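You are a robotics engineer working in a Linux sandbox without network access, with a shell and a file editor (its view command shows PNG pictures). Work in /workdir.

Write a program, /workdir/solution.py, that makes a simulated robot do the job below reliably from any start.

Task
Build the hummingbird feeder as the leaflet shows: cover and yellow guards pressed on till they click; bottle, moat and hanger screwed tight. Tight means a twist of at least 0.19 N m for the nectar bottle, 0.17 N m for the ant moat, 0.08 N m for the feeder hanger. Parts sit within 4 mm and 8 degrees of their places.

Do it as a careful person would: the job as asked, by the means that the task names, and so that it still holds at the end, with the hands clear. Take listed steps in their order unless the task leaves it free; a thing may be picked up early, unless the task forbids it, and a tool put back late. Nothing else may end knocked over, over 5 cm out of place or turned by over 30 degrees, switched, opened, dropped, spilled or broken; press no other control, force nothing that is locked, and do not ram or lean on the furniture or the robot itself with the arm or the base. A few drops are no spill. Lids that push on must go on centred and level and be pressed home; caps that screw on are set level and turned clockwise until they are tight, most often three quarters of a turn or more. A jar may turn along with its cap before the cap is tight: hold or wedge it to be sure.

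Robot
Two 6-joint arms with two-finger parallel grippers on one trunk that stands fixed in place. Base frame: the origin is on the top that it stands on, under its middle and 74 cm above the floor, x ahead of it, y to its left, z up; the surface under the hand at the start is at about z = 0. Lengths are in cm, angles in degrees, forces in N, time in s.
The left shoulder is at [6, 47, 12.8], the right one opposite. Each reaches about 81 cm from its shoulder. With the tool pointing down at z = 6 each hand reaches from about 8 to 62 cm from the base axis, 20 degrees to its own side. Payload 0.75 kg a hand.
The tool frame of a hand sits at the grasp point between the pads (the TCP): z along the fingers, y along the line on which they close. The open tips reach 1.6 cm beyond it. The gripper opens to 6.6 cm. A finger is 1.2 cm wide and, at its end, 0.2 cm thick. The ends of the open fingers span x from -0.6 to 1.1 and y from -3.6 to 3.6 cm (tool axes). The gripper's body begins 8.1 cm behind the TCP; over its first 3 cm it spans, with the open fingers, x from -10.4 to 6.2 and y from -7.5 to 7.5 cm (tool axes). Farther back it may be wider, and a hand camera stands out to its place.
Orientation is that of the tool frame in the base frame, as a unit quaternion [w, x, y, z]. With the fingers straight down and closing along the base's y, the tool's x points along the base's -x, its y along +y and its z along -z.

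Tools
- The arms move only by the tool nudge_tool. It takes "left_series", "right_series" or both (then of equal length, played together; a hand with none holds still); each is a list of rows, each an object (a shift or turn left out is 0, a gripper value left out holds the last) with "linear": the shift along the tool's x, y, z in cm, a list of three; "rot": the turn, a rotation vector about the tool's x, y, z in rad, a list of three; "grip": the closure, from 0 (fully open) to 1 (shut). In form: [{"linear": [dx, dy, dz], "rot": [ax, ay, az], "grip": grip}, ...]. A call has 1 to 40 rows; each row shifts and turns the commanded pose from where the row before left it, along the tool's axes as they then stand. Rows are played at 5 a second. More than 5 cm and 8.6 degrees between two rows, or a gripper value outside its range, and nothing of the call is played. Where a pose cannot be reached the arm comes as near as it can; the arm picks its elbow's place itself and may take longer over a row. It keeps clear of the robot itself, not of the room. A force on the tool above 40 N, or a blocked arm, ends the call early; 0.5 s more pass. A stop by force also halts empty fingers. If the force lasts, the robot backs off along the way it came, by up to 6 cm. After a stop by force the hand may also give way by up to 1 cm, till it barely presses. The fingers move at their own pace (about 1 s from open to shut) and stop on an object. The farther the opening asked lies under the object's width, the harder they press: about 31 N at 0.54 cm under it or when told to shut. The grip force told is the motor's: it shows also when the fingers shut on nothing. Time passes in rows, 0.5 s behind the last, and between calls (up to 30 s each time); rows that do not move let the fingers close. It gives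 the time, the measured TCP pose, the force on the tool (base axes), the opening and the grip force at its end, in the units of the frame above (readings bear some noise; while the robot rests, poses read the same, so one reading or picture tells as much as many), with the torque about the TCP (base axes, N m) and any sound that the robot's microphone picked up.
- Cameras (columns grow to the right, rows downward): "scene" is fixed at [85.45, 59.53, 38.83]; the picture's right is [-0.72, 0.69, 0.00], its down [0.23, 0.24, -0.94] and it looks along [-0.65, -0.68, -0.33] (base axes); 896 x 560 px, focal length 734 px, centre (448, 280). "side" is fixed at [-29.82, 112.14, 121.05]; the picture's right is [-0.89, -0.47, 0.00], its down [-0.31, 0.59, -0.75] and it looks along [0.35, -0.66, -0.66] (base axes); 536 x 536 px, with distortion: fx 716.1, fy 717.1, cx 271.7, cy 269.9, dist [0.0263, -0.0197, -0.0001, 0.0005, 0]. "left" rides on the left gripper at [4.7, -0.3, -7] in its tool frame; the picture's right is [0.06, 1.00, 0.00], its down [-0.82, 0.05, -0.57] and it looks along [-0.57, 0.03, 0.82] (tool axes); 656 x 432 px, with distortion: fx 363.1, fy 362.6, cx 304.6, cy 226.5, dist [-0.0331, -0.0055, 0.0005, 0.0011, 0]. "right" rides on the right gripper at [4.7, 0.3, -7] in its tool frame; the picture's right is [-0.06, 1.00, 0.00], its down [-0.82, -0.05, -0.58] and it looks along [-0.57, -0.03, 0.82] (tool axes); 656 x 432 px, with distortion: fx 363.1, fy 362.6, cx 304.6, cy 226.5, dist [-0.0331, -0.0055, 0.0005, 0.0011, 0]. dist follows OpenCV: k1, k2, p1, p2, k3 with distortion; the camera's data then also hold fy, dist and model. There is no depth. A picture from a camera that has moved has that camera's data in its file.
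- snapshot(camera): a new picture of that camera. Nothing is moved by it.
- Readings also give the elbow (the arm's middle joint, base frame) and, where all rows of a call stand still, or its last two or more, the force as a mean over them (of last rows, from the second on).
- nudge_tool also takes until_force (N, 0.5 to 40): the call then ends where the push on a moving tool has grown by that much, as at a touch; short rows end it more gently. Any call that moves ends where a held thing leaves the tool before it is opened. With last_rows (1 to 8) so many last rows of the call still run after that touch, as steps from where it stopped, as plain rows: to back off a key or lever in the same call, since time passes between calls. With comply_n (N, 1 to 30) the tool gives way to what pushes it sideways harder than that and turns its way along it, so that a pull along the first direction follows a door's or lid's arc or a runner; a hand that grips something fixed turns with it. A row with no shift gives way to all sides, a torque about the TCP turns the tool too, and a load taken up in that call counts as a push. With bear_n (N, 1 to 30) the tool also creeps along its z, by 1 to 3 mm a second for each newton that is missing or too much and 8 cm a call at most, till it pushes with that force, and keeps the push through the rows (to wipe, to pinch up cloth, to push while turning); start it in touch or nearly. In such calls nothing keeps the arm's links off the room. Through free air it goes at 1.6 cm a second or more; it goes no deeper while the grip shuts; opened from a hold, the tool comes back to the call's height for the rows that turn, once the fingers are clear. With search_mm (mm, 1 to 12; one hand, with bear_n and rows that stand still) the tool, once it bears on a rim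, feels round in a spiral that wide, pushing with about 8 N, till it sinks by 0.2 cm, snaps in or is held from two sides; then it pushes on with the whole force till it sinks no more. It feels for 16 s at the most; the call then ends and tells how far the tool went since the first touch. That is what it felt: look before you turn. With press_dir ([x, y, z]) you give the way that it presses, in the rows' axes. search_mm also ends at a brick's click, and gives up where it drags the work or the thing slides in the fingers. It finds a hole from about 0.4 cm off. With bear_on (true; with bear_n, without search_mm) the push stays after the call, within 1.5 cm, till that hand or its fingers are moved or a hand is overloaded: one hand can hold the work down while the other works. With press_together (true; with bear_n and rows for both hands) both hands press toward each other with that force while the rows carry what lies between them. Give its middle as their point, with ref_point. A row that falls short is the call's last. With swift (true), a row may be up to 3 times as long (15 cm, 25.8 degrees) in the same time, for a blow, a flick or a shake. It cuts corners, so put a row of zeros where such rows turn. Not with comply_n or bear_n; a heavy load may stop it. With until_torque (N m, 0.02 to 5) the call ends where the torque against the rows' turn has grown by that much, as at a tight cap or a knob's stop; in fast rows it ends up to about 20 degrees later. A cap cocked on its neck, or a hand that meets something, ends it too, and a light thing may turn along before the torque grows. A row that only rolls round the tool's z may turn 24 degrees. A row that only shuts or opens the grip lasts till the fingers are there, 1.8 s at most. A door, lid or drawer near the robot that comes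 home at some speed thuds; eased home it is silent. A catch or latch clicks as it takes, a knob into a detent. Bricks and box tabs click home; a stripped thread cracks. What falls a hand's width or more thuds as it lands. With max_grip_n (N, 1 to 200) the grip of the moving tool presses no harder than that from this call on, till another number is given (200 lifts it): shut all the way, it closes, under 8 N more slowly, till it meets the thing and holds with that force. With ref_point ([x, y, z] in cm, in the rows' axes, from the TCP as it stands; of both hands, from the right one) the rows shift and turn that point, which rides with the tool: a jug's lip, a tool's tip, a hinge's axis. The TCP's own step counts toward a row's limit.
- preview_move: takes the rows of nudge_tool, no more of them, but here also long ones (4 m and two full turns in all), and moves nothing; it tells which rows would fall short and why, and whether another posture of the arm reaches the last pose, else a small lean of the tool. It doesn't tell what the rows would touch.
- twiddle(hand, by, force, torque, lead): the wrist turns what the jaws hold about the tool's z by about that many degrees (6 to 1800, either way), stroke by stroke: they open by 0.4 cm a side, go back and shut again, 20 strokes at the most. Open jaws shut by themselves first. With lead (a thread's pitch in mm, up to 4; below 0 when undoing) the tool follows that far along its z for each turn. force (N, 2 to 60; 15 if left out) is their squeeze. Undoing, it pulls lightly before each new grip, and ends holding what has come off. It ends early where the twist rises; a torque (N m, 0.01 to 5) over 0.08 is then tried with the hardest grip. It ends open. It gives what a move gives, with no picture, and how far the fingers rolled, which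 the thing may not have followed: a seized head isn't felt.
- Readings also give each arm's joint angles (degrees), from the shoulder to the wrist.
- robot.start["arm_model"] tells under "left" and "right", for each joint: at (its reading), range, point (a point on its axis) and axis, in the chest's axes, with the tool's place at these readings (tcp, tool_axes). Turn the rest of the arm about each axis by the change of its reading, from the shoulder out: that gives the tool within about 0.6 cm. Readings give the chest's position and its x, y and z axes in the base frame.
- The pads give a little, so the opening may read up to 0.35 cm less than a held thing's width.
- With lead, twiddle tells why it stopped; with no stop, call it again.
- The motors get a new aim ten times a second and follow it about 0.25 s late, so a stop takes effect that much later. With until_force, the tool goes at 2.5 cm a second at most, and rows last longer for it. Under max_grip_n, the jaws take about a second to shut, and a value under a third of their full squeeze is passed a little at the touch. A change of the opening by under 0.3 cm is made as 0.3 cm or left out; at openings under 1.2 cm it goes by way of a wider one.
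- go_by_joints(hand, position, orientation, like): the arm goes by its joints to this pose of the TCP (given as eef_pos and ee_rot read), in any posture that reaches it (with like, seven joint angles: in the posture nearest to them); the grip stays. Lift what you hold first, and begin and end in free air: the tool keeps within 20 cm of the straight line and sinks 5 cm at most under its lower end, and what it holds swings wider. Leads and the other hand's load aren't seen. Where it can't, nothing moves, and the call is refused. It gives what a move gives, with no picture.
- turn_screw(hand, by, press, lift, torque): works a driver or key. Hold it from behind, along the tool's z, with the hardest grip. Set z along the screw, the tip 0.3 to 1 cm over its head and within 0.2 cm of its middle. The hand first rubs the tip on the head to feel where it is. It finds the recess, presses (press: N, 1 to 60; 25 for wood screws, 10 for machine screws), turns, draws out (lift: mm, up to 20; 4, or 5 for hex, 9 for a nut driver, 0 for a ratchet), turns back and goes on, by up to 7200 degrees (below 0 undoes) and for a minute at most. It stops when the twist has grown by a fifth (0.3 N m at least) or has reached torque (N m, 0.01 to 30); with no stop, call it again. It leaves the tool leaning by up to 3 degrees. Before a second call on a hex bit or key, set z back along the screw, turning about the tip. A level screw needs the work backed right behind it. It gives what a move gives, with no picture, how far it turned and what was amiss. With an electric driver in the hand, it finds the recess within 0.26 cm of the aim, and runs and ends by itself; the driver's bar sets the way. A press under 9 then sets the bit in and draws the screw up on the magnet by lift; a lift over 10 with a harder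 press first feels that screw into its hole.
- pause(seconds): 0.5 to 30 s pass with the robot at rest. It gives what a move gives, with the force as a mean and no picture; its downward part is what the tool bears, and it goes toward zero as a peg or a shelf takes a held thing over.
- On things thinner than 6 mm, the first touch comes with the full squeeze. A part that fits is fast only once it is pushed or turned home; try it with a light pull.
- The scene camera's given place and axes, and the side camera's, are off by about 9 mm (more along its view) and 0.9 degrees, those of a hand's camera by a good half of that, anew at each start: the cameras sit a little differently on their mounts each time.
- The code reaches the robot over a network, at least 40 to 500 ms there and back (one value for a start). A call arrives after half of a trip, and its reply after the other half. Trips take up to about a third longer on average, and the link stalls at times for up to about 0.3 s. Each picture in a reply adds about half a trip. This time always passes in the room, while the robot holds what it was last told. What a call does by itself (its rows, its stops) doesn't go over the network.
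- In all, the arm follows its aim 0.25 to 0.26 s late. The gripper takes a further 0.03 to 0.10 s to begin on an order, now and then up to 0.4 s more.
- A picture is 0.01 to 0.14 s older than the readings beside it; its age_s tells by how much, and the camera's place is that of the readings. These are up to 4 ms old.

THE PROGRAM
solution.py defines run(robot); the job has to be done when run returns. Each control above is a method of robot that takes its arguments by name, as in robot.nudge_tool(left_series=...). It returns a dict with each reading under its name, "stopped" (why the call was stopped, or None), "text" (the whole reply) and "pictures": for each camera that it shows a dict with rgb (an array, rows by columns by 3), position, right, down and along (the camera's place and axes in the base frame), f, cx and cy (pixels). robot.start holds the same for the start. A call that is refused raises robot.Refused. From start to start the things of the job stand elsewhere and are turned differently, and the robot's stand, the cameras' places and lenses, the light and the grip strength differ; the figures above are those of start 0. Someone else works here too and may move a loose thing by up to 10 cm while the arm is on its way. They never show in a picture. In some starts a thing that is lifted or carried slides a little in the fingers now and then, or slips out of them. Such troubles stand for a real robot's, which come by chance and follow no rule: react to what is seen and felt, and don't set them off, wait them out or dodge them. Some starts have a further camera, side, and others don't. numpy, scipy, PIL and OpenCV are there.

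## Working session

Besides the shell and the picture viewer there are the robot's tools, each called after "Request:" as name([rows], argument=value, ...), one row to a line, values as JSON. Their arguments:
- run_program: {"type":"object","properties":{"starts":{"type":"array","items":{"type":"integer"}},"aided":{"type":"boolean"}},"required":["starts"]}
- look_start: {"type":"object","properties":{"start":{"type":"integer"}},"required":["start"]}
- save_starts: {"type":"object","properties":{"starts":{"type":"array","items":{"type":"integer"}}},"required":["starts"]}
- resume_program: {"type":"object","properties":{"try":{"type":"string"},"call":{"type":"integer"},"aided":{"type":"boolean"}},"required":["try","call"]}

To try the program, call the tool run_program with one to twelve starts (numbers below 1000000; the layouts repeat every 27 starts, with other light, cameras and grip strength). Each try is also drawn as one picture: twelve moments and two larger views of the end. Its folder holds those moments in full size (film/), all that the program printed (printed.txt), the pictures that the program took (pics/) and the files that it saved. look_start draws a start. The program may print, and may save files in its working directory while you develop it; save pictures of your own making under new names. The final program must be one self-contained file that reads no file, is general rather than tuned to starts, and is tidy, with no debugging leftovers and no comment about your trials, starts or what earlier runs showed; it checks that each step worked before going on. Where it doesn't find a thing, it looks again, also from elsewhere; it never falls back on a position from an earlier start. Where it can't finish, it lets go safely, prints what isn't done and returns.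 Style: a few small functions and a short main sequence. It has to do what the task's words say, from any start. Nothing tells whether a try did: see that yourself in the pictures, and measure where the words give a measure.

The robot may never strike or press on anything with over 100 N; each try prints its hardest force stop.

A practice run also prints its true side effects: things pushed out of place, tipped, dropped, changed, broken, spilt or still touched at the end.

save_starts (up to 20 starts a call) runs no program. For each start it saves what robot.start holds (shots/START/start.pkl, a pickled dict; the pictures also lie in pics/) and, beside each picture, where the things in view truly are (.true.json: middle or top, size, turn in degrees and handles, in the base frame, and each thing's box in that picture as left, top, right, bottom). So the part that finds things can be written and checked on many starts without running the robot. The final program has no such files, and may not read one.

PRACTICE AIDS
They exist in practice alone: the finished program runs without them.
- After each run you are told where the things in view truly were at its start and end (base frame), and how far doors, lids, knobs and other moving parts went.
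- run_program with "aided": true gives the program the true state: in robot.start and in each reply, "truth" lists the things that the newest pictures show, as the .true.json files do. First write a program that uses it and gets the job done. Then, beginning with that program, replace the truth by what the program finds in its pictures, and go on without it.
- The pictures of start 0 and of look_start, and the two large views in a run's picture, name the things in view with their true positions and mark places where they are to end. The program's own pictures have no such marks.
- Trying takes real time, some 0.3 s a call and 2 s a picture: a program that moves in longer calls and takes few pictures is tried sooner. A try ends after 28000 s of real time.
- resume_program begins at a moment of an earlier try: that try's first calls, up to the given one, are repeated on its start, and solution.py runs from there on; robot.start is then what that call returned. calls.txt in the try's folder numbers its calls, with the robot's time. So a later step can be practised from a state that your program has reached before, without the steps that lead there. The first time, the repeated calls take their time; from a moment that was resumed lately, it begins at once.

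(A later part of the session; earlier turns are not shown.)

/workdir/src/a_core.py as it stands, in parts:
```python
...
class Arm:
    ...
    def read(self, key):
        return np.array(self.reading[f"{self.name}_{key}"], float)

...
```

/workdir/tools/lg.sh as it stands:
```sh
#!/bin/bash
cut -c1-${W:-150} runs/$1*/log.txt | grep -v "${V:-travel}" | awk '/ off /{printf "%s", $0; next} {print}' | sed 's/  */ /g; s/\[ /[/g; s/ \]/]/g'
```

```bash
cd /workdir; W=130 V="calib\|travel\| off \|at grasp\|gripped\|goal\|bear\|nudge" tools/lg.sh 028
```

```text
 locate cover 0.36 [0.03 0.02 -0.01] ERR [0.54 0.31 0.02] t0 y0
steady [-57.63 31.82 85.88 -37.77 37.14 -77.31] 36.00 0.83 3.44
 tip [0.16 -0.18 0.04]
 stroke False 157.20 2.03 [27.24 -10.92 21.04] [-0.11 -0.02 0.05] 0.10
 q157 co-35 ot125 m-142 an-114 [26.4, -11.0] L[30.48, -5.45, 5.42] F19
 stroke False 157.20 2.03 [27.14 -10.83 21.01] [0. -0.02 0.04] 0.00
 q157 co-36 ot125 m-143 an67 [26.4, -11.0] L[30.46, -5.47, 5.41] F20
 stroke False 157.30 2.03 [27.1 -10.83 21.06] [0.06 -0.02 0.03] 0.60
 q157 co-36 ot124 m-143 an-113 [26.3, -10.9] L[30.44, -5.48, 5.41] F20
 stroke False 157.20 2.05 [27.04 -10.81 21.03] [0.01 -0.04 0.04] 0.70
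 q157 co-36 ot124 m-144 an67 [26.3, -10.9] L[30.45, -5.51, 5.39] F20
 stroke False 157.00 2.05 [27.03 -10.76 21.11] [-0.09 -0.01 0.05] 0.20
 q157 co-37 ot124 m-144 an-112 [26.2, -10.9] L[30.44, -5.51, 5.39] F19
 stroke True 156.50 2.05 [26.98 -10.78 21.06] [-0.02 -0.03 -0.06] -3.40
 q156 co-37 ot123 m-144 an70 [26.2, -11.0] L[30.4, -5.57, 5.46] F2
RAMP 0.15 q-18 co-42 ot119 m-149 an64 [26.0, -10.8] L[30.49, -5.55, 5.52] F1
RAMP 0.14 q-12 co-45 ot115 m-153 an58 [25.9, -10.7] L[30.51, -5.56, 5.54] F1
RAMP 0.14 q-6 co-48 ot112 m-156 an53 [25.9, -10.7] L[30.52, -5.57, 5.55] F1
RAMP 0.16 q0 co-52 ot108 m-160 an47 [25.8, -10.6] L[30.55, -5.58, 5.55] F1
RAMP 0.22 q5 co-58 ot103 m-165 an42 [25.8, -10.5] L[30.62, -5.56, 5.57] F2
RAMP 0.18 q11 co-63 ot98 m-170 an37 [25.8, -10.4] L[30.63, -5.58, 5.6] F1
RAMP 0.17 q17 co-68 ot92 m-176 an31 [25.5, -10.4] L[30.88, -5.5, 5.62] F0
RAMP 0.27 q23 co-73 ot87 m179 an26 [25.4, -10.2] L[31.17, -5.34, 5.64] F1
SEEN hanger 0.54 [-0.14 1.51 -0.03] 9.74 ERR [0.74 0.04 -0.05] t0 y0
TROUBLE the hanger is not tight
== CP 1169 t1569 todo 1 02:15
```

```bash
cd /workdir; for r in 027 028; do n=$(grep -B22 "^stopped in row" runs/${r}_start28/calls_full.txt | grep -n "^---" | tail -1 | cut -d' ' -f2); python3 - <<EOF
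import re
B=open('runs/${r}_start28/calls_full.txt').read().split('--- ')[1:]
i=[k for k,b in enumerate(B) if 'torque grew' in b][0]
for b in B[i-1:i+7]:
    if 'snapshot' in b[:20]: continue
    g=lambda k:re.search(k+r': (.*)',b).group(1)
    print(b[:62].replace('\n',' ').ljust(62),g('right_eef_pos'),g('right_ft_force'),g('left_eef_pos')[-6:],g('left_ft_force')[-6:])
EOF
done
```

```text
51 nudge_tool {'right_series': [{'linear': [0.0073127582245646 [26.47, -11.93, 21.28] [0.0, 0.1, 2.4]  5.38]  18.6]
52 nudge_tool {'right_series': [{'rot': [0, 0, np.float64(0.10 [26.42, -11.85, 21.2] [-1.8, -1.5, -0.6]  5.46] , 1.6]
53 nudge_tool {'right_series': [{'grip': 0.0}]} time_s: 1536.7 [26.44, -11.81, 21.2] [-0.1, -0.4, -0.8]  5.48] , 1.0]
54 nudge_tool {'right_series': [{'rot': [0, 0, np.float64(-0.3 [26.41, -11.87, 21.21] [0.1, -0.1, -0.5]  5.48] , 0.8]
55 nudge_tool {'right_series': [{'grip': 1.0}]} time_s: 1540.4 [26.43, -11.84, 21.21] [-0.7, -0.3, 0.2]  5.48] , 0.2]
56 nudge_tool {'right_series': [{'rot': [0, 0, np.float64(0.05 [26.43, -11.82, 21.21] [-0.6, 0.4, 0.1]  5.49] , 1.0]
57 nudge_tool {'right_series': [{'rot': [0, 0, np.float64(0.05 [26.41, -11.82, 21.2] [0.4, -0.1, -0.1]  5.48] , 1.1]
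58 nudge_tool {'right_series': [{'rot': [0, 0, np.float64(0.05 [26.41, -11.81, 21.2] [0.1, 0.8, 1.1]  5.48] , 0.6]
57 nudge_tool {'right_series': [{'linear': [0.0074656958970678 [26.44, -11.79, 21.22] [0.7, 0.7, 1.5]  5.39]  19.0]
58 nudge_tool {'right_series': [{'rot': [0, 0, np.float64(0.10 [26.43, -11.79, 21.17] [-1.4, -1.2, -0.8]  5.45] , 2.3]
59 nudge_tool {'right_series': [{'linear': [0.0108693853103218 [26.44, -11.8, 21.17] [0.5, 1.6, -3.4]  5.46] , 2.4]
61 nudge_tool {'right_series': [{'grip': 0.0}]} time_s: 1540.2 [26.44, -11.78, 21.36] [0.2, 0.8, -0.6]  5.47] , 0.9]
62 nudge_tool {'right_series': [{'rot': [0, 0, np.float64(-0.3 [26.46, -11.78, 21.5] [1.4, 0.5, -0.5]  5.47] , 1.1]
63 nudge_tool {'right_series': [{'grip': 1.0}]} time_s: 1544.2 [26.44, -11.8, 21.53] [1.1, 0.7, 0.0]  5.47] , 0.7]
64 nudge_tool {'right_series': [{'rot': [0, 0, np.float64(0.10 [26.27, -11.65, 21.53] [-0.8, 0.5, 0.7]  5.52] , 1.9]
```

```bash
cd /workdir; wc -l src/*.py dev/stub.py; cat src/a_core.py
```

```text
  306 src/a_core.py
   97 src/b_shapes.py
   98 src/c_view.py
   87 src/d_calib.py
   34 src/e_tour.py
   74 src/f_fit.py
   64 src/g_parts.py
  168 src/h_find.py
  217 src/i_bench.py
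   88 src/j_plan.py
  129 src/k_hands.py
  162 src/l_build.py
   57 src/z_main.py
   38 dev/stub.py
 1619 total
from contextlib import suppress
from functools import cached_property, lru_cache

import cv2
import numpy as np
from scipy.optimize import least_squares
from scipy.spatial import cKDTree
from scipy.spatial.distance import cdist
from scipy.spatial.transform import Rotation

cv2.setNumThreads(1)
X, Y, Z = np.eye(3)


class Trouble(Exception):
    """A step did not work out."""


# ---------------------------------------------------------------- frames (4 x 4, cm, degrees)

def turn(axis, degrees):
    """Frame(s) turned about an axis through the origin."""
    return spin(np.multiply.outer(degrees, axis))


def spin(vector):
    """Frame(s) turned by a rotation vector."""
    vector = np.asarray(vector, float)
    T = np.zeros(vector.shape[:-1] + (4, 4))
    T[..., :3, :3] = Rotation.from_rotvec(vector.reshape(-1, 3), degrees=True).as_matrix().reshape(vector.shape + (3,))
    T[..., 3, 3] = 1
    return T


def shift(vector):
    vector = np.asarray(vector, float)
    T = np.zeros(vector.shape[:-1] + (4, 4)) + np.eye(4)
    T[..., :3, 3] = vector
    return T


def frame(six):
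    """Frame from a shift and a rotation vector."""
    return shift(six[..., :3]) @ spin(six[..., 3:])


def six_of(T):
    return np.r_[T[:3, 3], Rotation.from_matrix(T[:3, :3]).as_rotvec(degrees=True)]


def inv(T):
    return np.linalg.inv(T)


def carry(T, points):
    """Points taken from frame T to the frame that T is given in."""
    return points @ np.swapaxes(T[..., :3, :3], -1, -2) + T[..., None, :3, 3]


def blend(A, B, parts):
    """Frames on the straight way from A to B."""
    parts = np.asarray(parts, float)[:, None]
    return shift(parts * (B[:3, 3] - A[:3, 3])) @ A @ spin(parts * six_of(inv(A) @ B)[3:])


def shares(A, B, cm, degrees):
    """Shares of the way from frame A to B, at steps no longer than these."""
    way = six_of(inv(A) @ B)
    count = int(max(length(way[:3]) / cm, length(way[3:]) / degrees)) + 1
    return np.arange(1, count + 1) / count


def length(v):
    return np.linalg.norm(v, axis=-1)


def unit(v):
    return v / length(v)[..., None]


def wrap(angle, period=360.0):
    return (angle + period / 2) % period - period / 2


def azimuth(v):
    return np.degrees(np.arctan2(v[..., 1], v[..., 0]))


def tilt_of(T):
    """Angle between a frame's z and the vertical."""
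    return np.degrees(np.arccos(np.clip(T[..., 2, 2], -1, 1)))


TOOL_DOWN = turn(Y, 180)


# ---------------------------------------------------------------- arms

UPPER_ARM, FOREARM, HAND = np.array([6.0, 0.0, 30.0]), 30.0, 20.0
JOINTS = [0, 1, 3, 4, 5, 6]
FULL_GAP = 6.6
SOFTNESS = np.array([0.16, 0.16, 0.16, 0.5, 0.5, 0.5])      # degrees that each joint gives per N m


def links(q):
    """Elbow, wrist and tool frames, from the shoulder, at joint angles q."""
    q = np.moveaxis(q, -1, 0)
    elbow = turn(Z, q[0]) @ turn(Y, q[1]) @ shift(UPPER_ARM) @ turn(Y, q[2])
    wrist = elbow @ shift(FOREARM * Z) @ turn(Z, q[3]) @ turn(Y, q[4])
    return elbow, wrist, wrist @ turn(Z, q[5]) @ shift(HAND * Z)


def angles_for(T):
    """Joint angles for tool frame(s) T, given from the shoulder; NaN out of reach."""
    w = T[..., :3, 3] - HAND * T[..., :3, 2]
    upper, rake = length(UPPER_ARM), np.arctan2(UPPER_ARM[0], UPPER_ARM[2])
    cos_bend = (length(w) ** 2 - upper ** 2 - FOREARM ** 2) / (2 * upper * FOREARM)
    bend = np.arccos(np.clip(cos_bend, -1, 1))
    lift = np.arctan2(length(w[..., :2]), w[..., 2]) - np.arctan2(FOREARM * np.sin(bend), upper + FOREARM * np.cos(bend))
    M = turn(Y, -np.degrees(lift + bend)) @ turn(Z, -azimuth(w)) @ T
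    side = np.where(M[..., 0, 2] < 0, -1, 1)
    q = np.stack([np.arctan2(w[..., 1], w[..., 0]), lift - rake, bend + rake,
                  np.arctan2(side * M[..., 1, 2], side * M[..., 0, 2]), side * np.arccos(np.clip(M[..., 2, 2], -1, 1)),
                  np.arctan2(side * M[..., 2, 1], -side * M[..., 2, 0])], -1)
    return np.where(np.abs(cos_bend)[..., None] < 1, np.degrees(q), np.nan)


def command_for(q, heading):
    """The command that brings the soft joints to q against the arm's weight and their friction, moving by `heading`."""
    elbow, wrist, tool = links(q)
    out = turn(Z, q[..., 0])[..., :3, 0]
    hand = tool[..., :3, 3] - 11 * tool[..., :3, 2] - 0.8 * tool[..., :3, 0]
    e, w, h = [(p * out).sum(-1) for p in (elbow[..., :3, 3], wrist[..., :3, 3], hand)]
    at_elbow = 0.037 * (w - e) + 0.083 * (h - e)
    at_shoulder = at_elbow + 0.196 * e
    at_wrist = 0.083 * np.cross(hand - wrist[..., :3, 3], wrist[..., :3, 1])[..., 2]
    none = np.zeros_like(e)
    torque = np.stack([none, at_shoulder, at_elbow, none, at_wrist, none], -1)
    friction = [0.2, 0.12, 0.12, 0.12, 0.12, 0.25] + 0.07 * np.abs(torque)
    return q - SOFTNESS * torque + friction * np.tanh(heading / 0.1)


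class Arm:
    """One arm. Its frames are true ones: readings and commands pass through its calibration."""

    def __init__(self, robot, name, reading):
        self.robot, self.name, self.reading = robot, name, reading
        model = robot.start["arm_model"][name]
        self.side = 1 if name == "left" else -1
        self.signs = np.array([-self.side, 1, 1, -self.side, 1, -self.side])
        self.limits = np.array(model["range"])[JOINTS]
        self.shoulder = shift(np.add(model["point"][1], robot.start["chest position"]))
        self.errors = np.zeros(18)      # joint offsets, camera mount, shoulder place
        self.cast = np.ones(3)          # colour gains of its camera
        self.sent = None                # the joint angles last commanded
        self.held = None                # the part in its fingers
        self.hold = None                # that part's frame, from the tool
        self.gripped = None             # the view and that frame when the part was gripped
        self.clicks = 0                 # how many were heard during its moves

    def read(self, key):
        return np.array(self.reading[f"{self.name}_{key}"], float)

    def call(self, tool, **arguments):
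        reply = getattr(self.robot, tool)(**arguments)
        self.reading.update(reply)
        self.clicks += any(line.startswith("heard") and ("snap" in line or "click" in line) for line in reply["text"].splitlines())
        return reply

    def joints(self):
        return self.read("joint angles")[JOINTS] * self.signs

    def tool_at(self, q, errors=None):
        errors = self.errors if errors is None else errors
        return self.shoulder @ frame(errors[12:]) @ links(q + errors[:6])[2]

    def body(self, q, hand):
        """Middles and radii of balls that cover the forearm and the hand."""
        forearm = self.shoulder @ links(q + self.errors[:6])[0]
        points = np.concatenate([carry(forearm, FOREARM_BALLS[:, :3]), carry(self.tool_at(q), hand[:, :3])], -2)
        return points, np.r_[FOREARM_BALLS[:, 3], hand[:, 3]]

    def correction(self, q, errors=None):
        """What takes a frame read at joint angles q to the true one."""
        return self.tool_at(q, errors) @ inv(self.shoulder @ links(q)[2])

    def pose(self):
        T = shift(self.read("eef_pos"))
        T[:3, :3] = Rotation.from_quat(np.roll(self.read("ee_rot"), -1)).as_matrix()
        return self.correction(self.joints()) @ T

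    def solve(self, T, margin=3.0):
        """Joint readings that put the tool at frame(s) T; NaN where there are none."""
        q = angles_for(inv(self.shoulder @ frame(self.errors[12:])) @ T) - self.errors[:6]
        q[..., 5] = wrap(q[..., 5])
        fits = (q > self.limits[:, 0] + margin) & (q < self.limits[:, 1] - margin)
        return np.where(fits.all(-1, keepdims=True) & (q[..., 2:3] > 25), q, np.nan)

    def levers(self, point):
        """How far a point that rides with the tool goes for a degree of each joint."""
        q = self.joints()
        return (carry(self.tool_at(q + 0.1 * np.eye(6)), point[None])[:, 0] - carry(self.tool_at(q), point[None])) / 0.1

    def went(self, reply, sent):
        """Notes where a move has left the command, and checks that it ran to its end with nothing lost."""
        self.sent = sent
        if reply["stopped"]:
            self.stay()
            raise Trouble(reply["stopped"])
        if self.held and not self.holds():
            raise Trouble(f"the {self.held.kind.name} has slipped in the fingers")

    def stay(self):
        """Keeps the arm from sagging after a stop, which has set its command to where it stands."""
        self.sent, aim = self.joints(), command_for(self.joints(), 0)
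        stopped = self.play(self.rows([aim]))["stopped"]
        self.sent = self.joints() if stopped else aim

    def holds(self):
        width = self.held.kind.grip[2]
        return abs(self.gap() - width) < 0.25 + 0.15 * width

    def swing(self, q, halvings=3):
        """Goes through free air by the joints; in shorter legs if the whole way is refused."""
        sent = command_for(q, q - self.joints())
        goal = self.shoulder @ links(sent)[2]
        quat = np.roll(Rotation.from_matrix(goal[:3, :3]).as_quat(), 1)
        try:
            reply = self.call("go_by_joints", hand=self.name, position=goal[:3, 3].tolist(), orientation=quat.tolist(),
                              like=np.insert(q * self.signs, 2, 0).tolist())
        except self.robot.Refused:
            if not halvings:
                raise Trouble(f"the {self.name} arm cannot go there") from None
            self.swing((self.joints() + q) / 2, halvings - 1)
            return self.swing(q, halvings - 1)
        self.went(reply, sent)

    def play(self, rows, **options):
        return self.call("nudge_tool", **{self.name + "_series": rows}, **options)

    def rows(self, commands):
        """The rows that take the command through these joint angles."""
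        frames = [links(self.sent)[2]]
        for T in links(np.array(commands))[2]:
            frames += list(blend(frames[-1], T, shares(frames[-1], T, 4.5, 8)))
        steps = [six_of(inv(a) @ b) for a, b in zip(frames, frames[1:])]
        return [{"linear": step[:3].tolist(), "rot": np.radians(step[3:]).tolist()} for step in steps]

    def send(self, commands, rest=0):
        """Plays a row for each joint command, and then `rest` rows that stand still."""
        rows = self.rows(commands) + [{"linear": [0, 0, 0]}] * rest
        for first in range(0, len(rows), 40):
            self.went(self.play(rows[first:first + 40]), commands[-1])

    def line(self, T, pace=1.5):
        """Moves the tool straight to frame T, by `pace` cm a row."""
        here = self.pose()
        qs = self.solve(blend(here, T, np.r_[0, shares(here, T, pace, 5)]), margin=0)
        if not (np.abs(np.diff(qs, axis=0)) < 30).all():
            raise Trouble(f"the {self.name} arm cannot go straight there")
        self.send(command_for(qs[1:], qs[1:] - qs[np.maximum(np.arange(1, len(qs)) - 5, 0)]))

    def line_up(self, T, point):
        """Goes to frame T, so that a point of the tool is right there. Returns the shift of the aim that this took."""
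        bias = np.zeros(3)
        for _ in range(4):
            self.line(shift(bias) @ T)
            off = (carry(T, point[None]) - carry(self.pose(), point[None]))[0]
            log('    off', off)  # DEV
            bias += 0.4 * off
            if length(off[:2]) < 0.1:
                break
        return shift(bias)

    def bear(self, newtons, point):
        """Presses a point of the tool down by about so much more. Returns the force felt."""
        give = -SOFTNESS * newtons * np.degrees(self.levers(point)[:, 2]) / 100
        self.send(self.sent + np.outer([0.5, 1], give), rest=2)
        return self.read("mean force")[2]

    def roll(self, degrees, pace, **options):
        """Rolls the hand about its axis by `pace` degrees a row. Returns whether a rising twist ended that."""
        count = int(np.ceil(abs(degrees) / pace))
        reply = self.play([{"rot": [0, 0, np.radians(degrees / count)]}] * count, **options)
        if "torque" in (reply["stopped"] or ""):
            self.stay()
            return True
        self.went(reply, self.sent + np.eye(6)[5] * degrees)
        return False

    def grip(self, gap=0.0, **options):
        """Opens or shuts the fingers to a gap."""
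        self.play([{"grip": float(np.clip(1 - gap / FULL_GAP, 0, 1))}], **options)

    def gap(self):
        return float(self.read("finger_gap"))

    def look(self):
        self.call("pause", seconds=0.5)
        return View(self.robot.snapshot(camera=self.name)["pictures"][self.name], self)

    def leaning(self, point, lean=0.0, yaw=0.0, bank=0.0):
        """The tool pointing down at a point, leaning away from the shoulder; mirrored between the arms."""
        out = azimuth(np.asarray(point) - self.shoulder[:3, 3])
        return (shift(point) @ turn(Z, out) @ turn(Y, -lean) @ turn(X, self.side * bank)
                @ turn(Z, self.side * yaw) @ TOOL_DOWN)
```

```bash
cd /workdir; cat src/k_hands.py src/l_build.py src/z_main.py
```

```text
# ---------------------------------------------------------------- taking and leaving parts

def confirm(part, view):
    """The pose of a part as a new picture shows it, which must be about where it was."""
    tilt = 0.001 if part.T[2, 2] > 0.9999 else 1.5
    T, quality = fit(part.kind, [view], part.T, (0.2, 0.2, 0.03, tilt, tilt, 2), 0.4)
    log('  confirm', part.kind.name, quality, six_of(inv(part.T) @ T), true(part.kind, T))  # DEV
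    if quality < 0.25:
        raise Trouble(f"the {part.kind.name} is not where it was")
    return T


def check_hold(arm):
    """Looks at whether the part has slid in the fingers, and notes how. Returns the view."""
    view, part, (first, hold) = arm.look(), arm.held, arm.gripped
    slide, likeness = slide_between(first, view, part.kind.shape, hold)
    arm.hold = slide @ hold
    part.T = arm.pose() @ arm.hold
    log('  hold', part.kind.name, 'gap', arm.gap(), true(part.kind, part.T))  # DEV
    dump('hold', arm, view)  # DEV
    return view


def grasp(bench, arm, part, G):
    bench.use(arm)
    arm.grip(opening(part.kind))
    bench.travel(arm, arm.solve(part.T @ G @ shift(-standoff(part.kind, G) * Z)))
    part.T = confirm(part, arm.look())
    arm.line(arm.line_up(part.T @ G @ shift(-1.8 * Z), np.zeros(3)) @ part.T @ G, 0.7)
    log('  at grasp', six_of(inv(part.T @ G) @ arm.pose()), arm.read('ft_force'))  # DEV
    arm.grip()
    arm.held, arm.hold = part, inv(arm.pose()) @ part.T
    arm.hold[1, 3] = inv(G)[1, 3]
    log('  gripped', arm.gap(), arm.read('gripper_force'), arm.read('ft_force'))  # DEV
    if not arm.holds():
        raise Trouble(f"the {part.kind.name} is not in the fingers")
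    arm.gripped = arm.look(), arm.hold
    dump('grip', arm, arm.gripped[0])  # DEV


def carry_over(bench, arm, goal, turns):
    """Brings the part in hand over a goal, in the handiest of these turns about its axis. Returns the turn."""
    turns = turn(Z, turns)
    cost = effort(bench, arm, arm.held, goal @ turns, inv(arm.hold), 0.4)
    if not np.isfinite(cost.min()):
        raise Trouble(f"the {arm.held.kind.name} cannot be brought to its place")
    q = arm.solve(shift(RISE * Z) @ goal @ turns @ inv(arm.hold))
    best = np.argmin(cost + np.nan_to_num(length(q - arm.joints())) / 300)
    bench.travel(arm, q[best])
    return turns[best]


def lower(arm, goal, depth):
    """Lowers the part in hand to a pose, from `depth` over it, unless it is held up. Returns how far above it stays."""
    tool, foot = goal @ inv(arm.hold), arm.hold[:3, 3]
    bias = arm.line_up(shift(depth * Z) @ tool, foot)
    unloaded = arm.read("ft_force")[2]
    for height in [*np.linspace(depth, 0, int(depth / 0.55) + 2)[1:], -0.25, -0.5]:
        arm.line(bias @ shift(height * Z) @ tool, 0.3)
        left, push = (arm.pose() @ arm.hold - goal)[2, 3], arm.read("ft_force")[2] - unloaded
        log('    lower', height, (arm.pose() @ arm.hold - goal)[:3, 3], push)  # DEV
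        if left < 0.2 or (left > height + 0.25 and push > 6):
            break
    return left


def bear_down(arm, newtons, point):
    """Presses a point of the tool down till the force is felt, or a click is heard. Returns the force felt."""
    felt, clicks = 0.0, arm.clicks
    for _ in range(14):
        felt = arm.bear(np.clip(newtons + 2 - felt, 3, 7), point)
        log('    bear', felt, arm.pose()[2, 3])  # DEV
        if felt > newtons or arm.clicks > clicks:
            break
    return felt


def let_go(arm):
    """Opens the fingers and draws them back."""
    part, back = arm.held, standoff(arm.held.kind, inv(arm.hold))
    if not part.fitted:
        part.T = arm.pose() @ arm.hold
    arm.grip(max(opening(part.kind), arm.gap() + 1))
    arm.held = None
    arm.line(arm.pose() @ shift(-back * Z))


def put_down(bench, arm, T):
    """Sets the part in hand on the table."""
    T = T @ carry_over(bench, arm, T, np.arange(0, 360, 15))
    check_hold(arm)
    lower(arm, T, 1.0)
    let_go(arm)


def fetch(bench, part, goal):
    """Takes a part so that it can go to its goal, with stops on the way if it has to. Returns the arm that holds it."""
    for _ in range(4):
        arm, G, stop = plan(bench, part, goal)
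        grasp(bench, arm, part, G)
        arm.line(shift(RISE * Z) @ arm.pose())
        check_hold(arm)
        if stop is None:
            return arm
        put_down(bench, arm, stop)
        bench.inspect(part)
    raise Trouble(f"the {part.kind.name} cannot be taken the right way up")


def withdraw(bench, arm):
    """Puts aside what an arm holds, wherever it was broken off, and parks it."""
    part = arm.held
    with suppress(Trouble):
        if part and not part.fitted and arm.holds():
            arm.line(shift(RISE * Z) @ arm.pose())
            check_hold(arm)
            poses = free_poses(bench, part, part.middle(), part.kind.stops)
            costs = [effort(bench, arm, part, T @ turn(Z, np.arange(0, 360, 15)), inv(arm.hold), 0.4).min() for T in poses]
            if poses:
                put_down(bench, arm, poses[np.argmin(costs)])
    with suppress(Trouble):
        if arm.held:
            let_go(arm)
        elif bench.clearance(arm, arm.joints()) < 1:
            arm.line(arm.pose() @ shift(-5 * Z))
    if part and not part.fitted:
        bench.parts.remove(part)
    with suppress(Trouble):
        bench.park(arm)
# ---------------------------------------------------------------- building the feeder

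def free_seats(bench, kind):
    """The places on the feeder, in its frame and at the table's height, where a part of this kind is lacking."""
    taken = [inv(bench.feeder()) @ part.T for part in bench.fitted(kind)]
    return [seat for seat in (NOZZLES if kind.count > 1 else [np.eye(4)])
            if all(length((seat - T)[:2, 3]) > 2 for T in taken)]


def resting_height(kind):
    """How high a part sits once it is put on, and before it is screwed down."""
    return HEIGHTS[kind][1 if kind in SCREWED else 2]


def sits(bench, T, seat, height):
    """Whether a part at pose T is level on a seat, at this height."""
    off = (inv(bench.feeder() @ seat @ shift(height * Z)) @ T)[:3, 3]
    return length(off[:2]) < 0.35 and abs(off[2]) < 0.35 and tilt_of(T) < 7


def claim(bench, part, seat, height):
    """Notes that a part is on its seat."""
    T = bench.feeder() @ seat @ shift(height * Z)
    part.T, part.fitted = T @ turn(Z, azimuth((inv(T) @ part.T)[:3, 0])), True
    bench.parts.sort(key=lambda other: KINDS.index(other.kind))


def seen_at(bench, part, seat, height):
    """Whether a close look shows a part on its seat. Notes where the feeder is meanwhile."""
    kind = STUD if part.kind is BOTTLE else part.kind
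    views = bench.close_views(Part(kind, part.T), slant=65 if part.kind in SCREWED else 48)
    tilt = {STUD: 0.001, GUARD: 1}.get(kind, 10)
    T, quality = fit(kind, views, part.T, (1, 1, 1, tilt, tilt, 10), 0.6 if kind.count > 1 else 1.2)
    log('SEEN', kind.name, quality, (inv(bench.feeder() @ seat @ shift(height * Z)) @ T)[:3, 3], tilt_of(T), true(kind, T))  # DEV
    if kind in (COVER, FLOWER, GUARD):
        bench.locate(views, 1.0)
    elif quality > 0.25 and abs(T[2, 3] - height) < 0.35 and tilt_of(T) < 7:
        bench.move_feeder(shift((T - bench.feeder())[:3, 3] * (1, 1, 0)))
    if not part.fitted:
        part.T = spokes_lined_up(views, T) if kind is RING else T
    return quality > 0.25 and sits(bench, T, seat, height)


def put_on(bench, part, seat):
    """Brings a loose part to its seat, and presses it home if it is one that clicks."""
    kind = part.kind
    start, rest, end = HEIGHTS[kind]
    arm = fetch(bench, part, bench.feeder() @ seat @ shift(rest * Z))
    way = carry_over(bench, arm, bench.feeder() @ seat @ shift(rest * Z), np.arange(0, 360, 90 if kind is COVER else 15))
    clicks = arm.clicks
    for attempt in range(3):
        view = check_hold(arm)
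        if kind in (RING, FLOWER, GUARD):
            bench.locate([view])
        goal = bench.feeder() @ seat @ shift(rest * Z) @ way
        log('  goal', true(bench.base().kind, bench.base().T))  # DEV
        if lower(arm, goal, start - rest) < 0.4:
            break
        arm.line(shift(RISE * Z) @ goal @ inv(arm.hold))
    else:
        raise Trouble(f"the {kind.name} does not go on")
    eased = arm.sent
    if kind is not RING and arm.clicks == clicks:
        bear_down(arm, 30 if kind in CLICKING else 4, arm.hold[:3, 3])
    part.T = arm.pose() @ arm.hold
    log('  left at', part.T[2, 3], arm.clicks - clicks)  # DEV
    if kind in CLICKING and arm.clicks > clicks:
        claim(bench, part, seat, end)
    arm.send([eased])
    if kind in CLICKING and not part.fitted:
        raise Trouble(f"the {kind.name} did not click")
    let_go(arm)
    height = resting_height(kind)
    part.T = shift((height - part.T[2, 3]) * Z) @ part.T
    if seen_at(bench, part, seat, height):
        claim(bench, part, seat, height)
    if not part.fitted:
        raise Trouble(f"the {kind.name} does not sit right")


SWEPT = Shape(*[tube(0, radius, low, 30) for radius, low in ((4.5, -1.6), (5.7, 1), (7, 3), (8.2, 7), (11, 9))])   # by a rolling hand
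TIP = np.array([0.35, 0, 1.6])


def steady(bench, arm, other_tool):
    """Presses shut fingers on the cover's rim so that the feeder cannot spin, out of the other hand's way."""
    spots = bench.base().T @ around(4, 5.1) @ shift(1.45 * Z)
    slants = turn(Z, np.arange(-60, 61, 15))[:, None, None] @ turn(Y, np.arange(20, 70, 8))[:, None] @ turn(Z, np.arange(0, 360, 45))
    tools = (spots[:, None] @ slants.reshape(-1, 4, 4) @ TOOL_DOWN @ shift(-TIP)).reshape(-1, 4, 4)
    q = arm.solve(np.stack([tools, tools @ shift(-5 * Z)], 1))
    cost = awkwardness(q).max(1) + (tilt_of(tools @ TOOL_DOWN) / 50) ** 2
    left, hand = np.isfinite(cost), hand_balls(0)
    points, radii = arm.body(q[left, 0], hand[hand[:, 2] < 0.5])
    apart = (SWEPT.distance(points - other_tool[:3, 3]) - radii).min(-1)
    free = np.minimum(bench.room(points, radii).min(-1), bench.clearance(arm, q[left, 1], hand) - 1)
    cost[left] += np.where((apart < 0.7) | (free < 0.1), np.inf, np.maximum(4 - apart, 0) ** 2 / 2)
    best = cost.argmin()
    if not np.isfinite(cost[best]):
        raise Trouble("the feeder cannot be held")
    log('steady', q[best, 0], tilt_of(tools[best] @ TOOL_DOWN), cost[best], apart[cost[left].argmin()])  # DEV
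    bench.use(arm)
    arm.grip()
    bench.travel(arm, q[best, 1])
    arm.line(shift(0.5 * Z) @ tools[best])
    arm.line(shift(-0.2 * Z) @ tools[best], 0.4)
    bear_down(arm, 18, TIP)
    log('  tip', (arm.pose() - tools[best])[:3, 3])  # DEV
    if length((arm.pose() - tools[best])[:3, 3]) > 0.8:
        raise Trouble("the fingers have missed the cover")
    bench.busy = None


def screw(arm, kind):
    """Turns the part between the open fingers clockwise, half a turn a stroke. Returns whether it got tight."""
    start = arm.sent
    for _ in range(10):
        arm.grip()
        if abs(arm.gap() - kind.grip[2]) > 0.6:
            raise Trouble(f"the {kind.name} is not in the fingers")
        arm.bear(3, np.zeros(3))
        tight = arm.roll(180, 6, until_torque=1.4 * SCREWED[kind] + 0.01)
        log('  stroke', tight, arm.joints()[5], arm.gap(), arm.pose()[:3, 3], arm.read('moment'), arm.read('ft_force')[2])  # DEV
        probe(arm, tight)  # DEV
        arm.grip(FULL_GAP)
        if tight:
            return True
        arm.roll(-180, 23)
        arm.send([start])
    return False


def tighten(bench, part):
    """Screws a part down, with one hand over it and the other on the feeder's cover."""
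    kind = part.kind
    bench.locate(bench.close_views(bench.base(), slant=45), span=45)
    arm = bench.nearest_arm(part.middle(), 0)
    helper = bench.arms[1 - bench.arms.index(arm)]
    pads = (9.5 if kind is BOTTLE else kind.grip[1]) + 1.15
    tools = part.T @ shift(pads * Z) @ turn(Z, np.arange(0, 360, 10)) @ TOOL_DOWN
    across = np.abs(wrap(np.arange(0, 360, 10), 180)) < (25 if kind is HANGER else 91)
    roll = np.nan_to_num(arm.solve(tools)[:, 5], nan=np.inf)
    tool = tools[np.where(across, np.abs(roll + 90), np.inf).argmin()]
    out = azimuth(tool[:3, 3] - arm.shoulder[:3, 3])
    leans = turn(Z, out) @ turn(Y, -np.arange(0, 20, 4)) @ turn(Z, -out)
    overs = shift(tool[:3, 3] + (kind.shape.high[2] + 2.6 - pads) * Z) @ leans @ shift(-tool[:3, 3]) @ tool
    over = overs[(awkwardness(arm.solve(overs)) + 0.1 * np.arange(len(overs))).argmin()]
    if np.isnan(arm.solve(np.array([tool, over]))).any():
        raise Trouble(f"the {kind.name} is too far away to be turned")
    steady(bench, helper, tool)
    bench.travel(arm, arm.solve(over))
    arm.line_up(tool, np.zeros(3))
    tight = screw(arm, kind)
    rolled = azimuth((inv(tool) @ arm.pose())[:3, 0])
    part.T = part.T @ turn(Z, -rolled)
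    arm.line(over @ turn(Z, rolled))
    bench.park(arm)
    helper.line(helper.pose() @ shift(-5 * Z))
    bench.park(helper)
    claim(bench, part, np.eye(4), HEIGHTS[kind][2])
    part.tight = tight and seen_at(bench, part, np.eye(4), HEIGHTS[kind][2])
    if not part.tight:
        raise Trouble(f"the {kind.name} is not tight")
# ---------------------------------------------------------------- the job

def to_do(bench):
    """The kinds of parts that still need work, in the leaflet's order."""
    return [kind for kind in KINDS if sum(part.tight or kind not in SCREWED for part in bench.fitted(kind)) < kind.count]


def next_step(bench, troubles):
    kind = to_do(bench)[0]
    if kind in SCREWED and bench.fitted(kind):
        return tighten(bench, bench.fitted(kind)[0])
    parts = bench.loose(kind)
    if not parts:
        raise Trouble(f"the {kind.name} is not to be found")
    part = parts[troubles % len(parts)]
    bench.inspect(part)
    if kind is BASIN:
        part.fitted = True
        return
    seat = min(free_seats(bench, kind), key=lambda seat: length((bench.feeder() @ seat - part.T)[:3, 3]))
    if kind not in CLICKING and sits(bench, part.T, seat, resting_height(kind)):
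        claim(bench, part, seat, resting_height(kind))
    else:
        put_on(bench, part, seat)


def build(bench):
    """Works through the leaflet. After a trouble it clears its hands, looks at everything anew and goes on."""
    troubles = 0
    while to_do(bench) and troubles < 12:
        try:
            next_step(bench, troubles)
            checkpoint(bench)  # DEV
        except Trouble as trouble:
            print(f"Trouble: {trouble}.")
            log('TROUBLE', trouble)  # DEV
            checkpoint(bench, trouble)  # DEV
            troubles += 1
            for arm in bench.arms:
                withdraw(bench, arm)
            with suppress(Trouble):
                bench.survey(25 * (troubles - 1) % 100)


def run(robot):
    reading = dict(robot.start)
    arms = [Arm(robot, name, reading) for name in ("left", "right")]
    try:
        bench = Bench(arms, first_look(arms))
    except Trouble as trouble:
        return print(f"Nothing is done: {trouble}.")
    checkpoint(bench)  # DEV
    build(bench)
    for arm in arms:
        withdraw(bench, arm)
    left = ", ".join(kind.name for kind in to_do(bench))
    print(f"Not done: {left}." if left else "The feeder is built.")
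```

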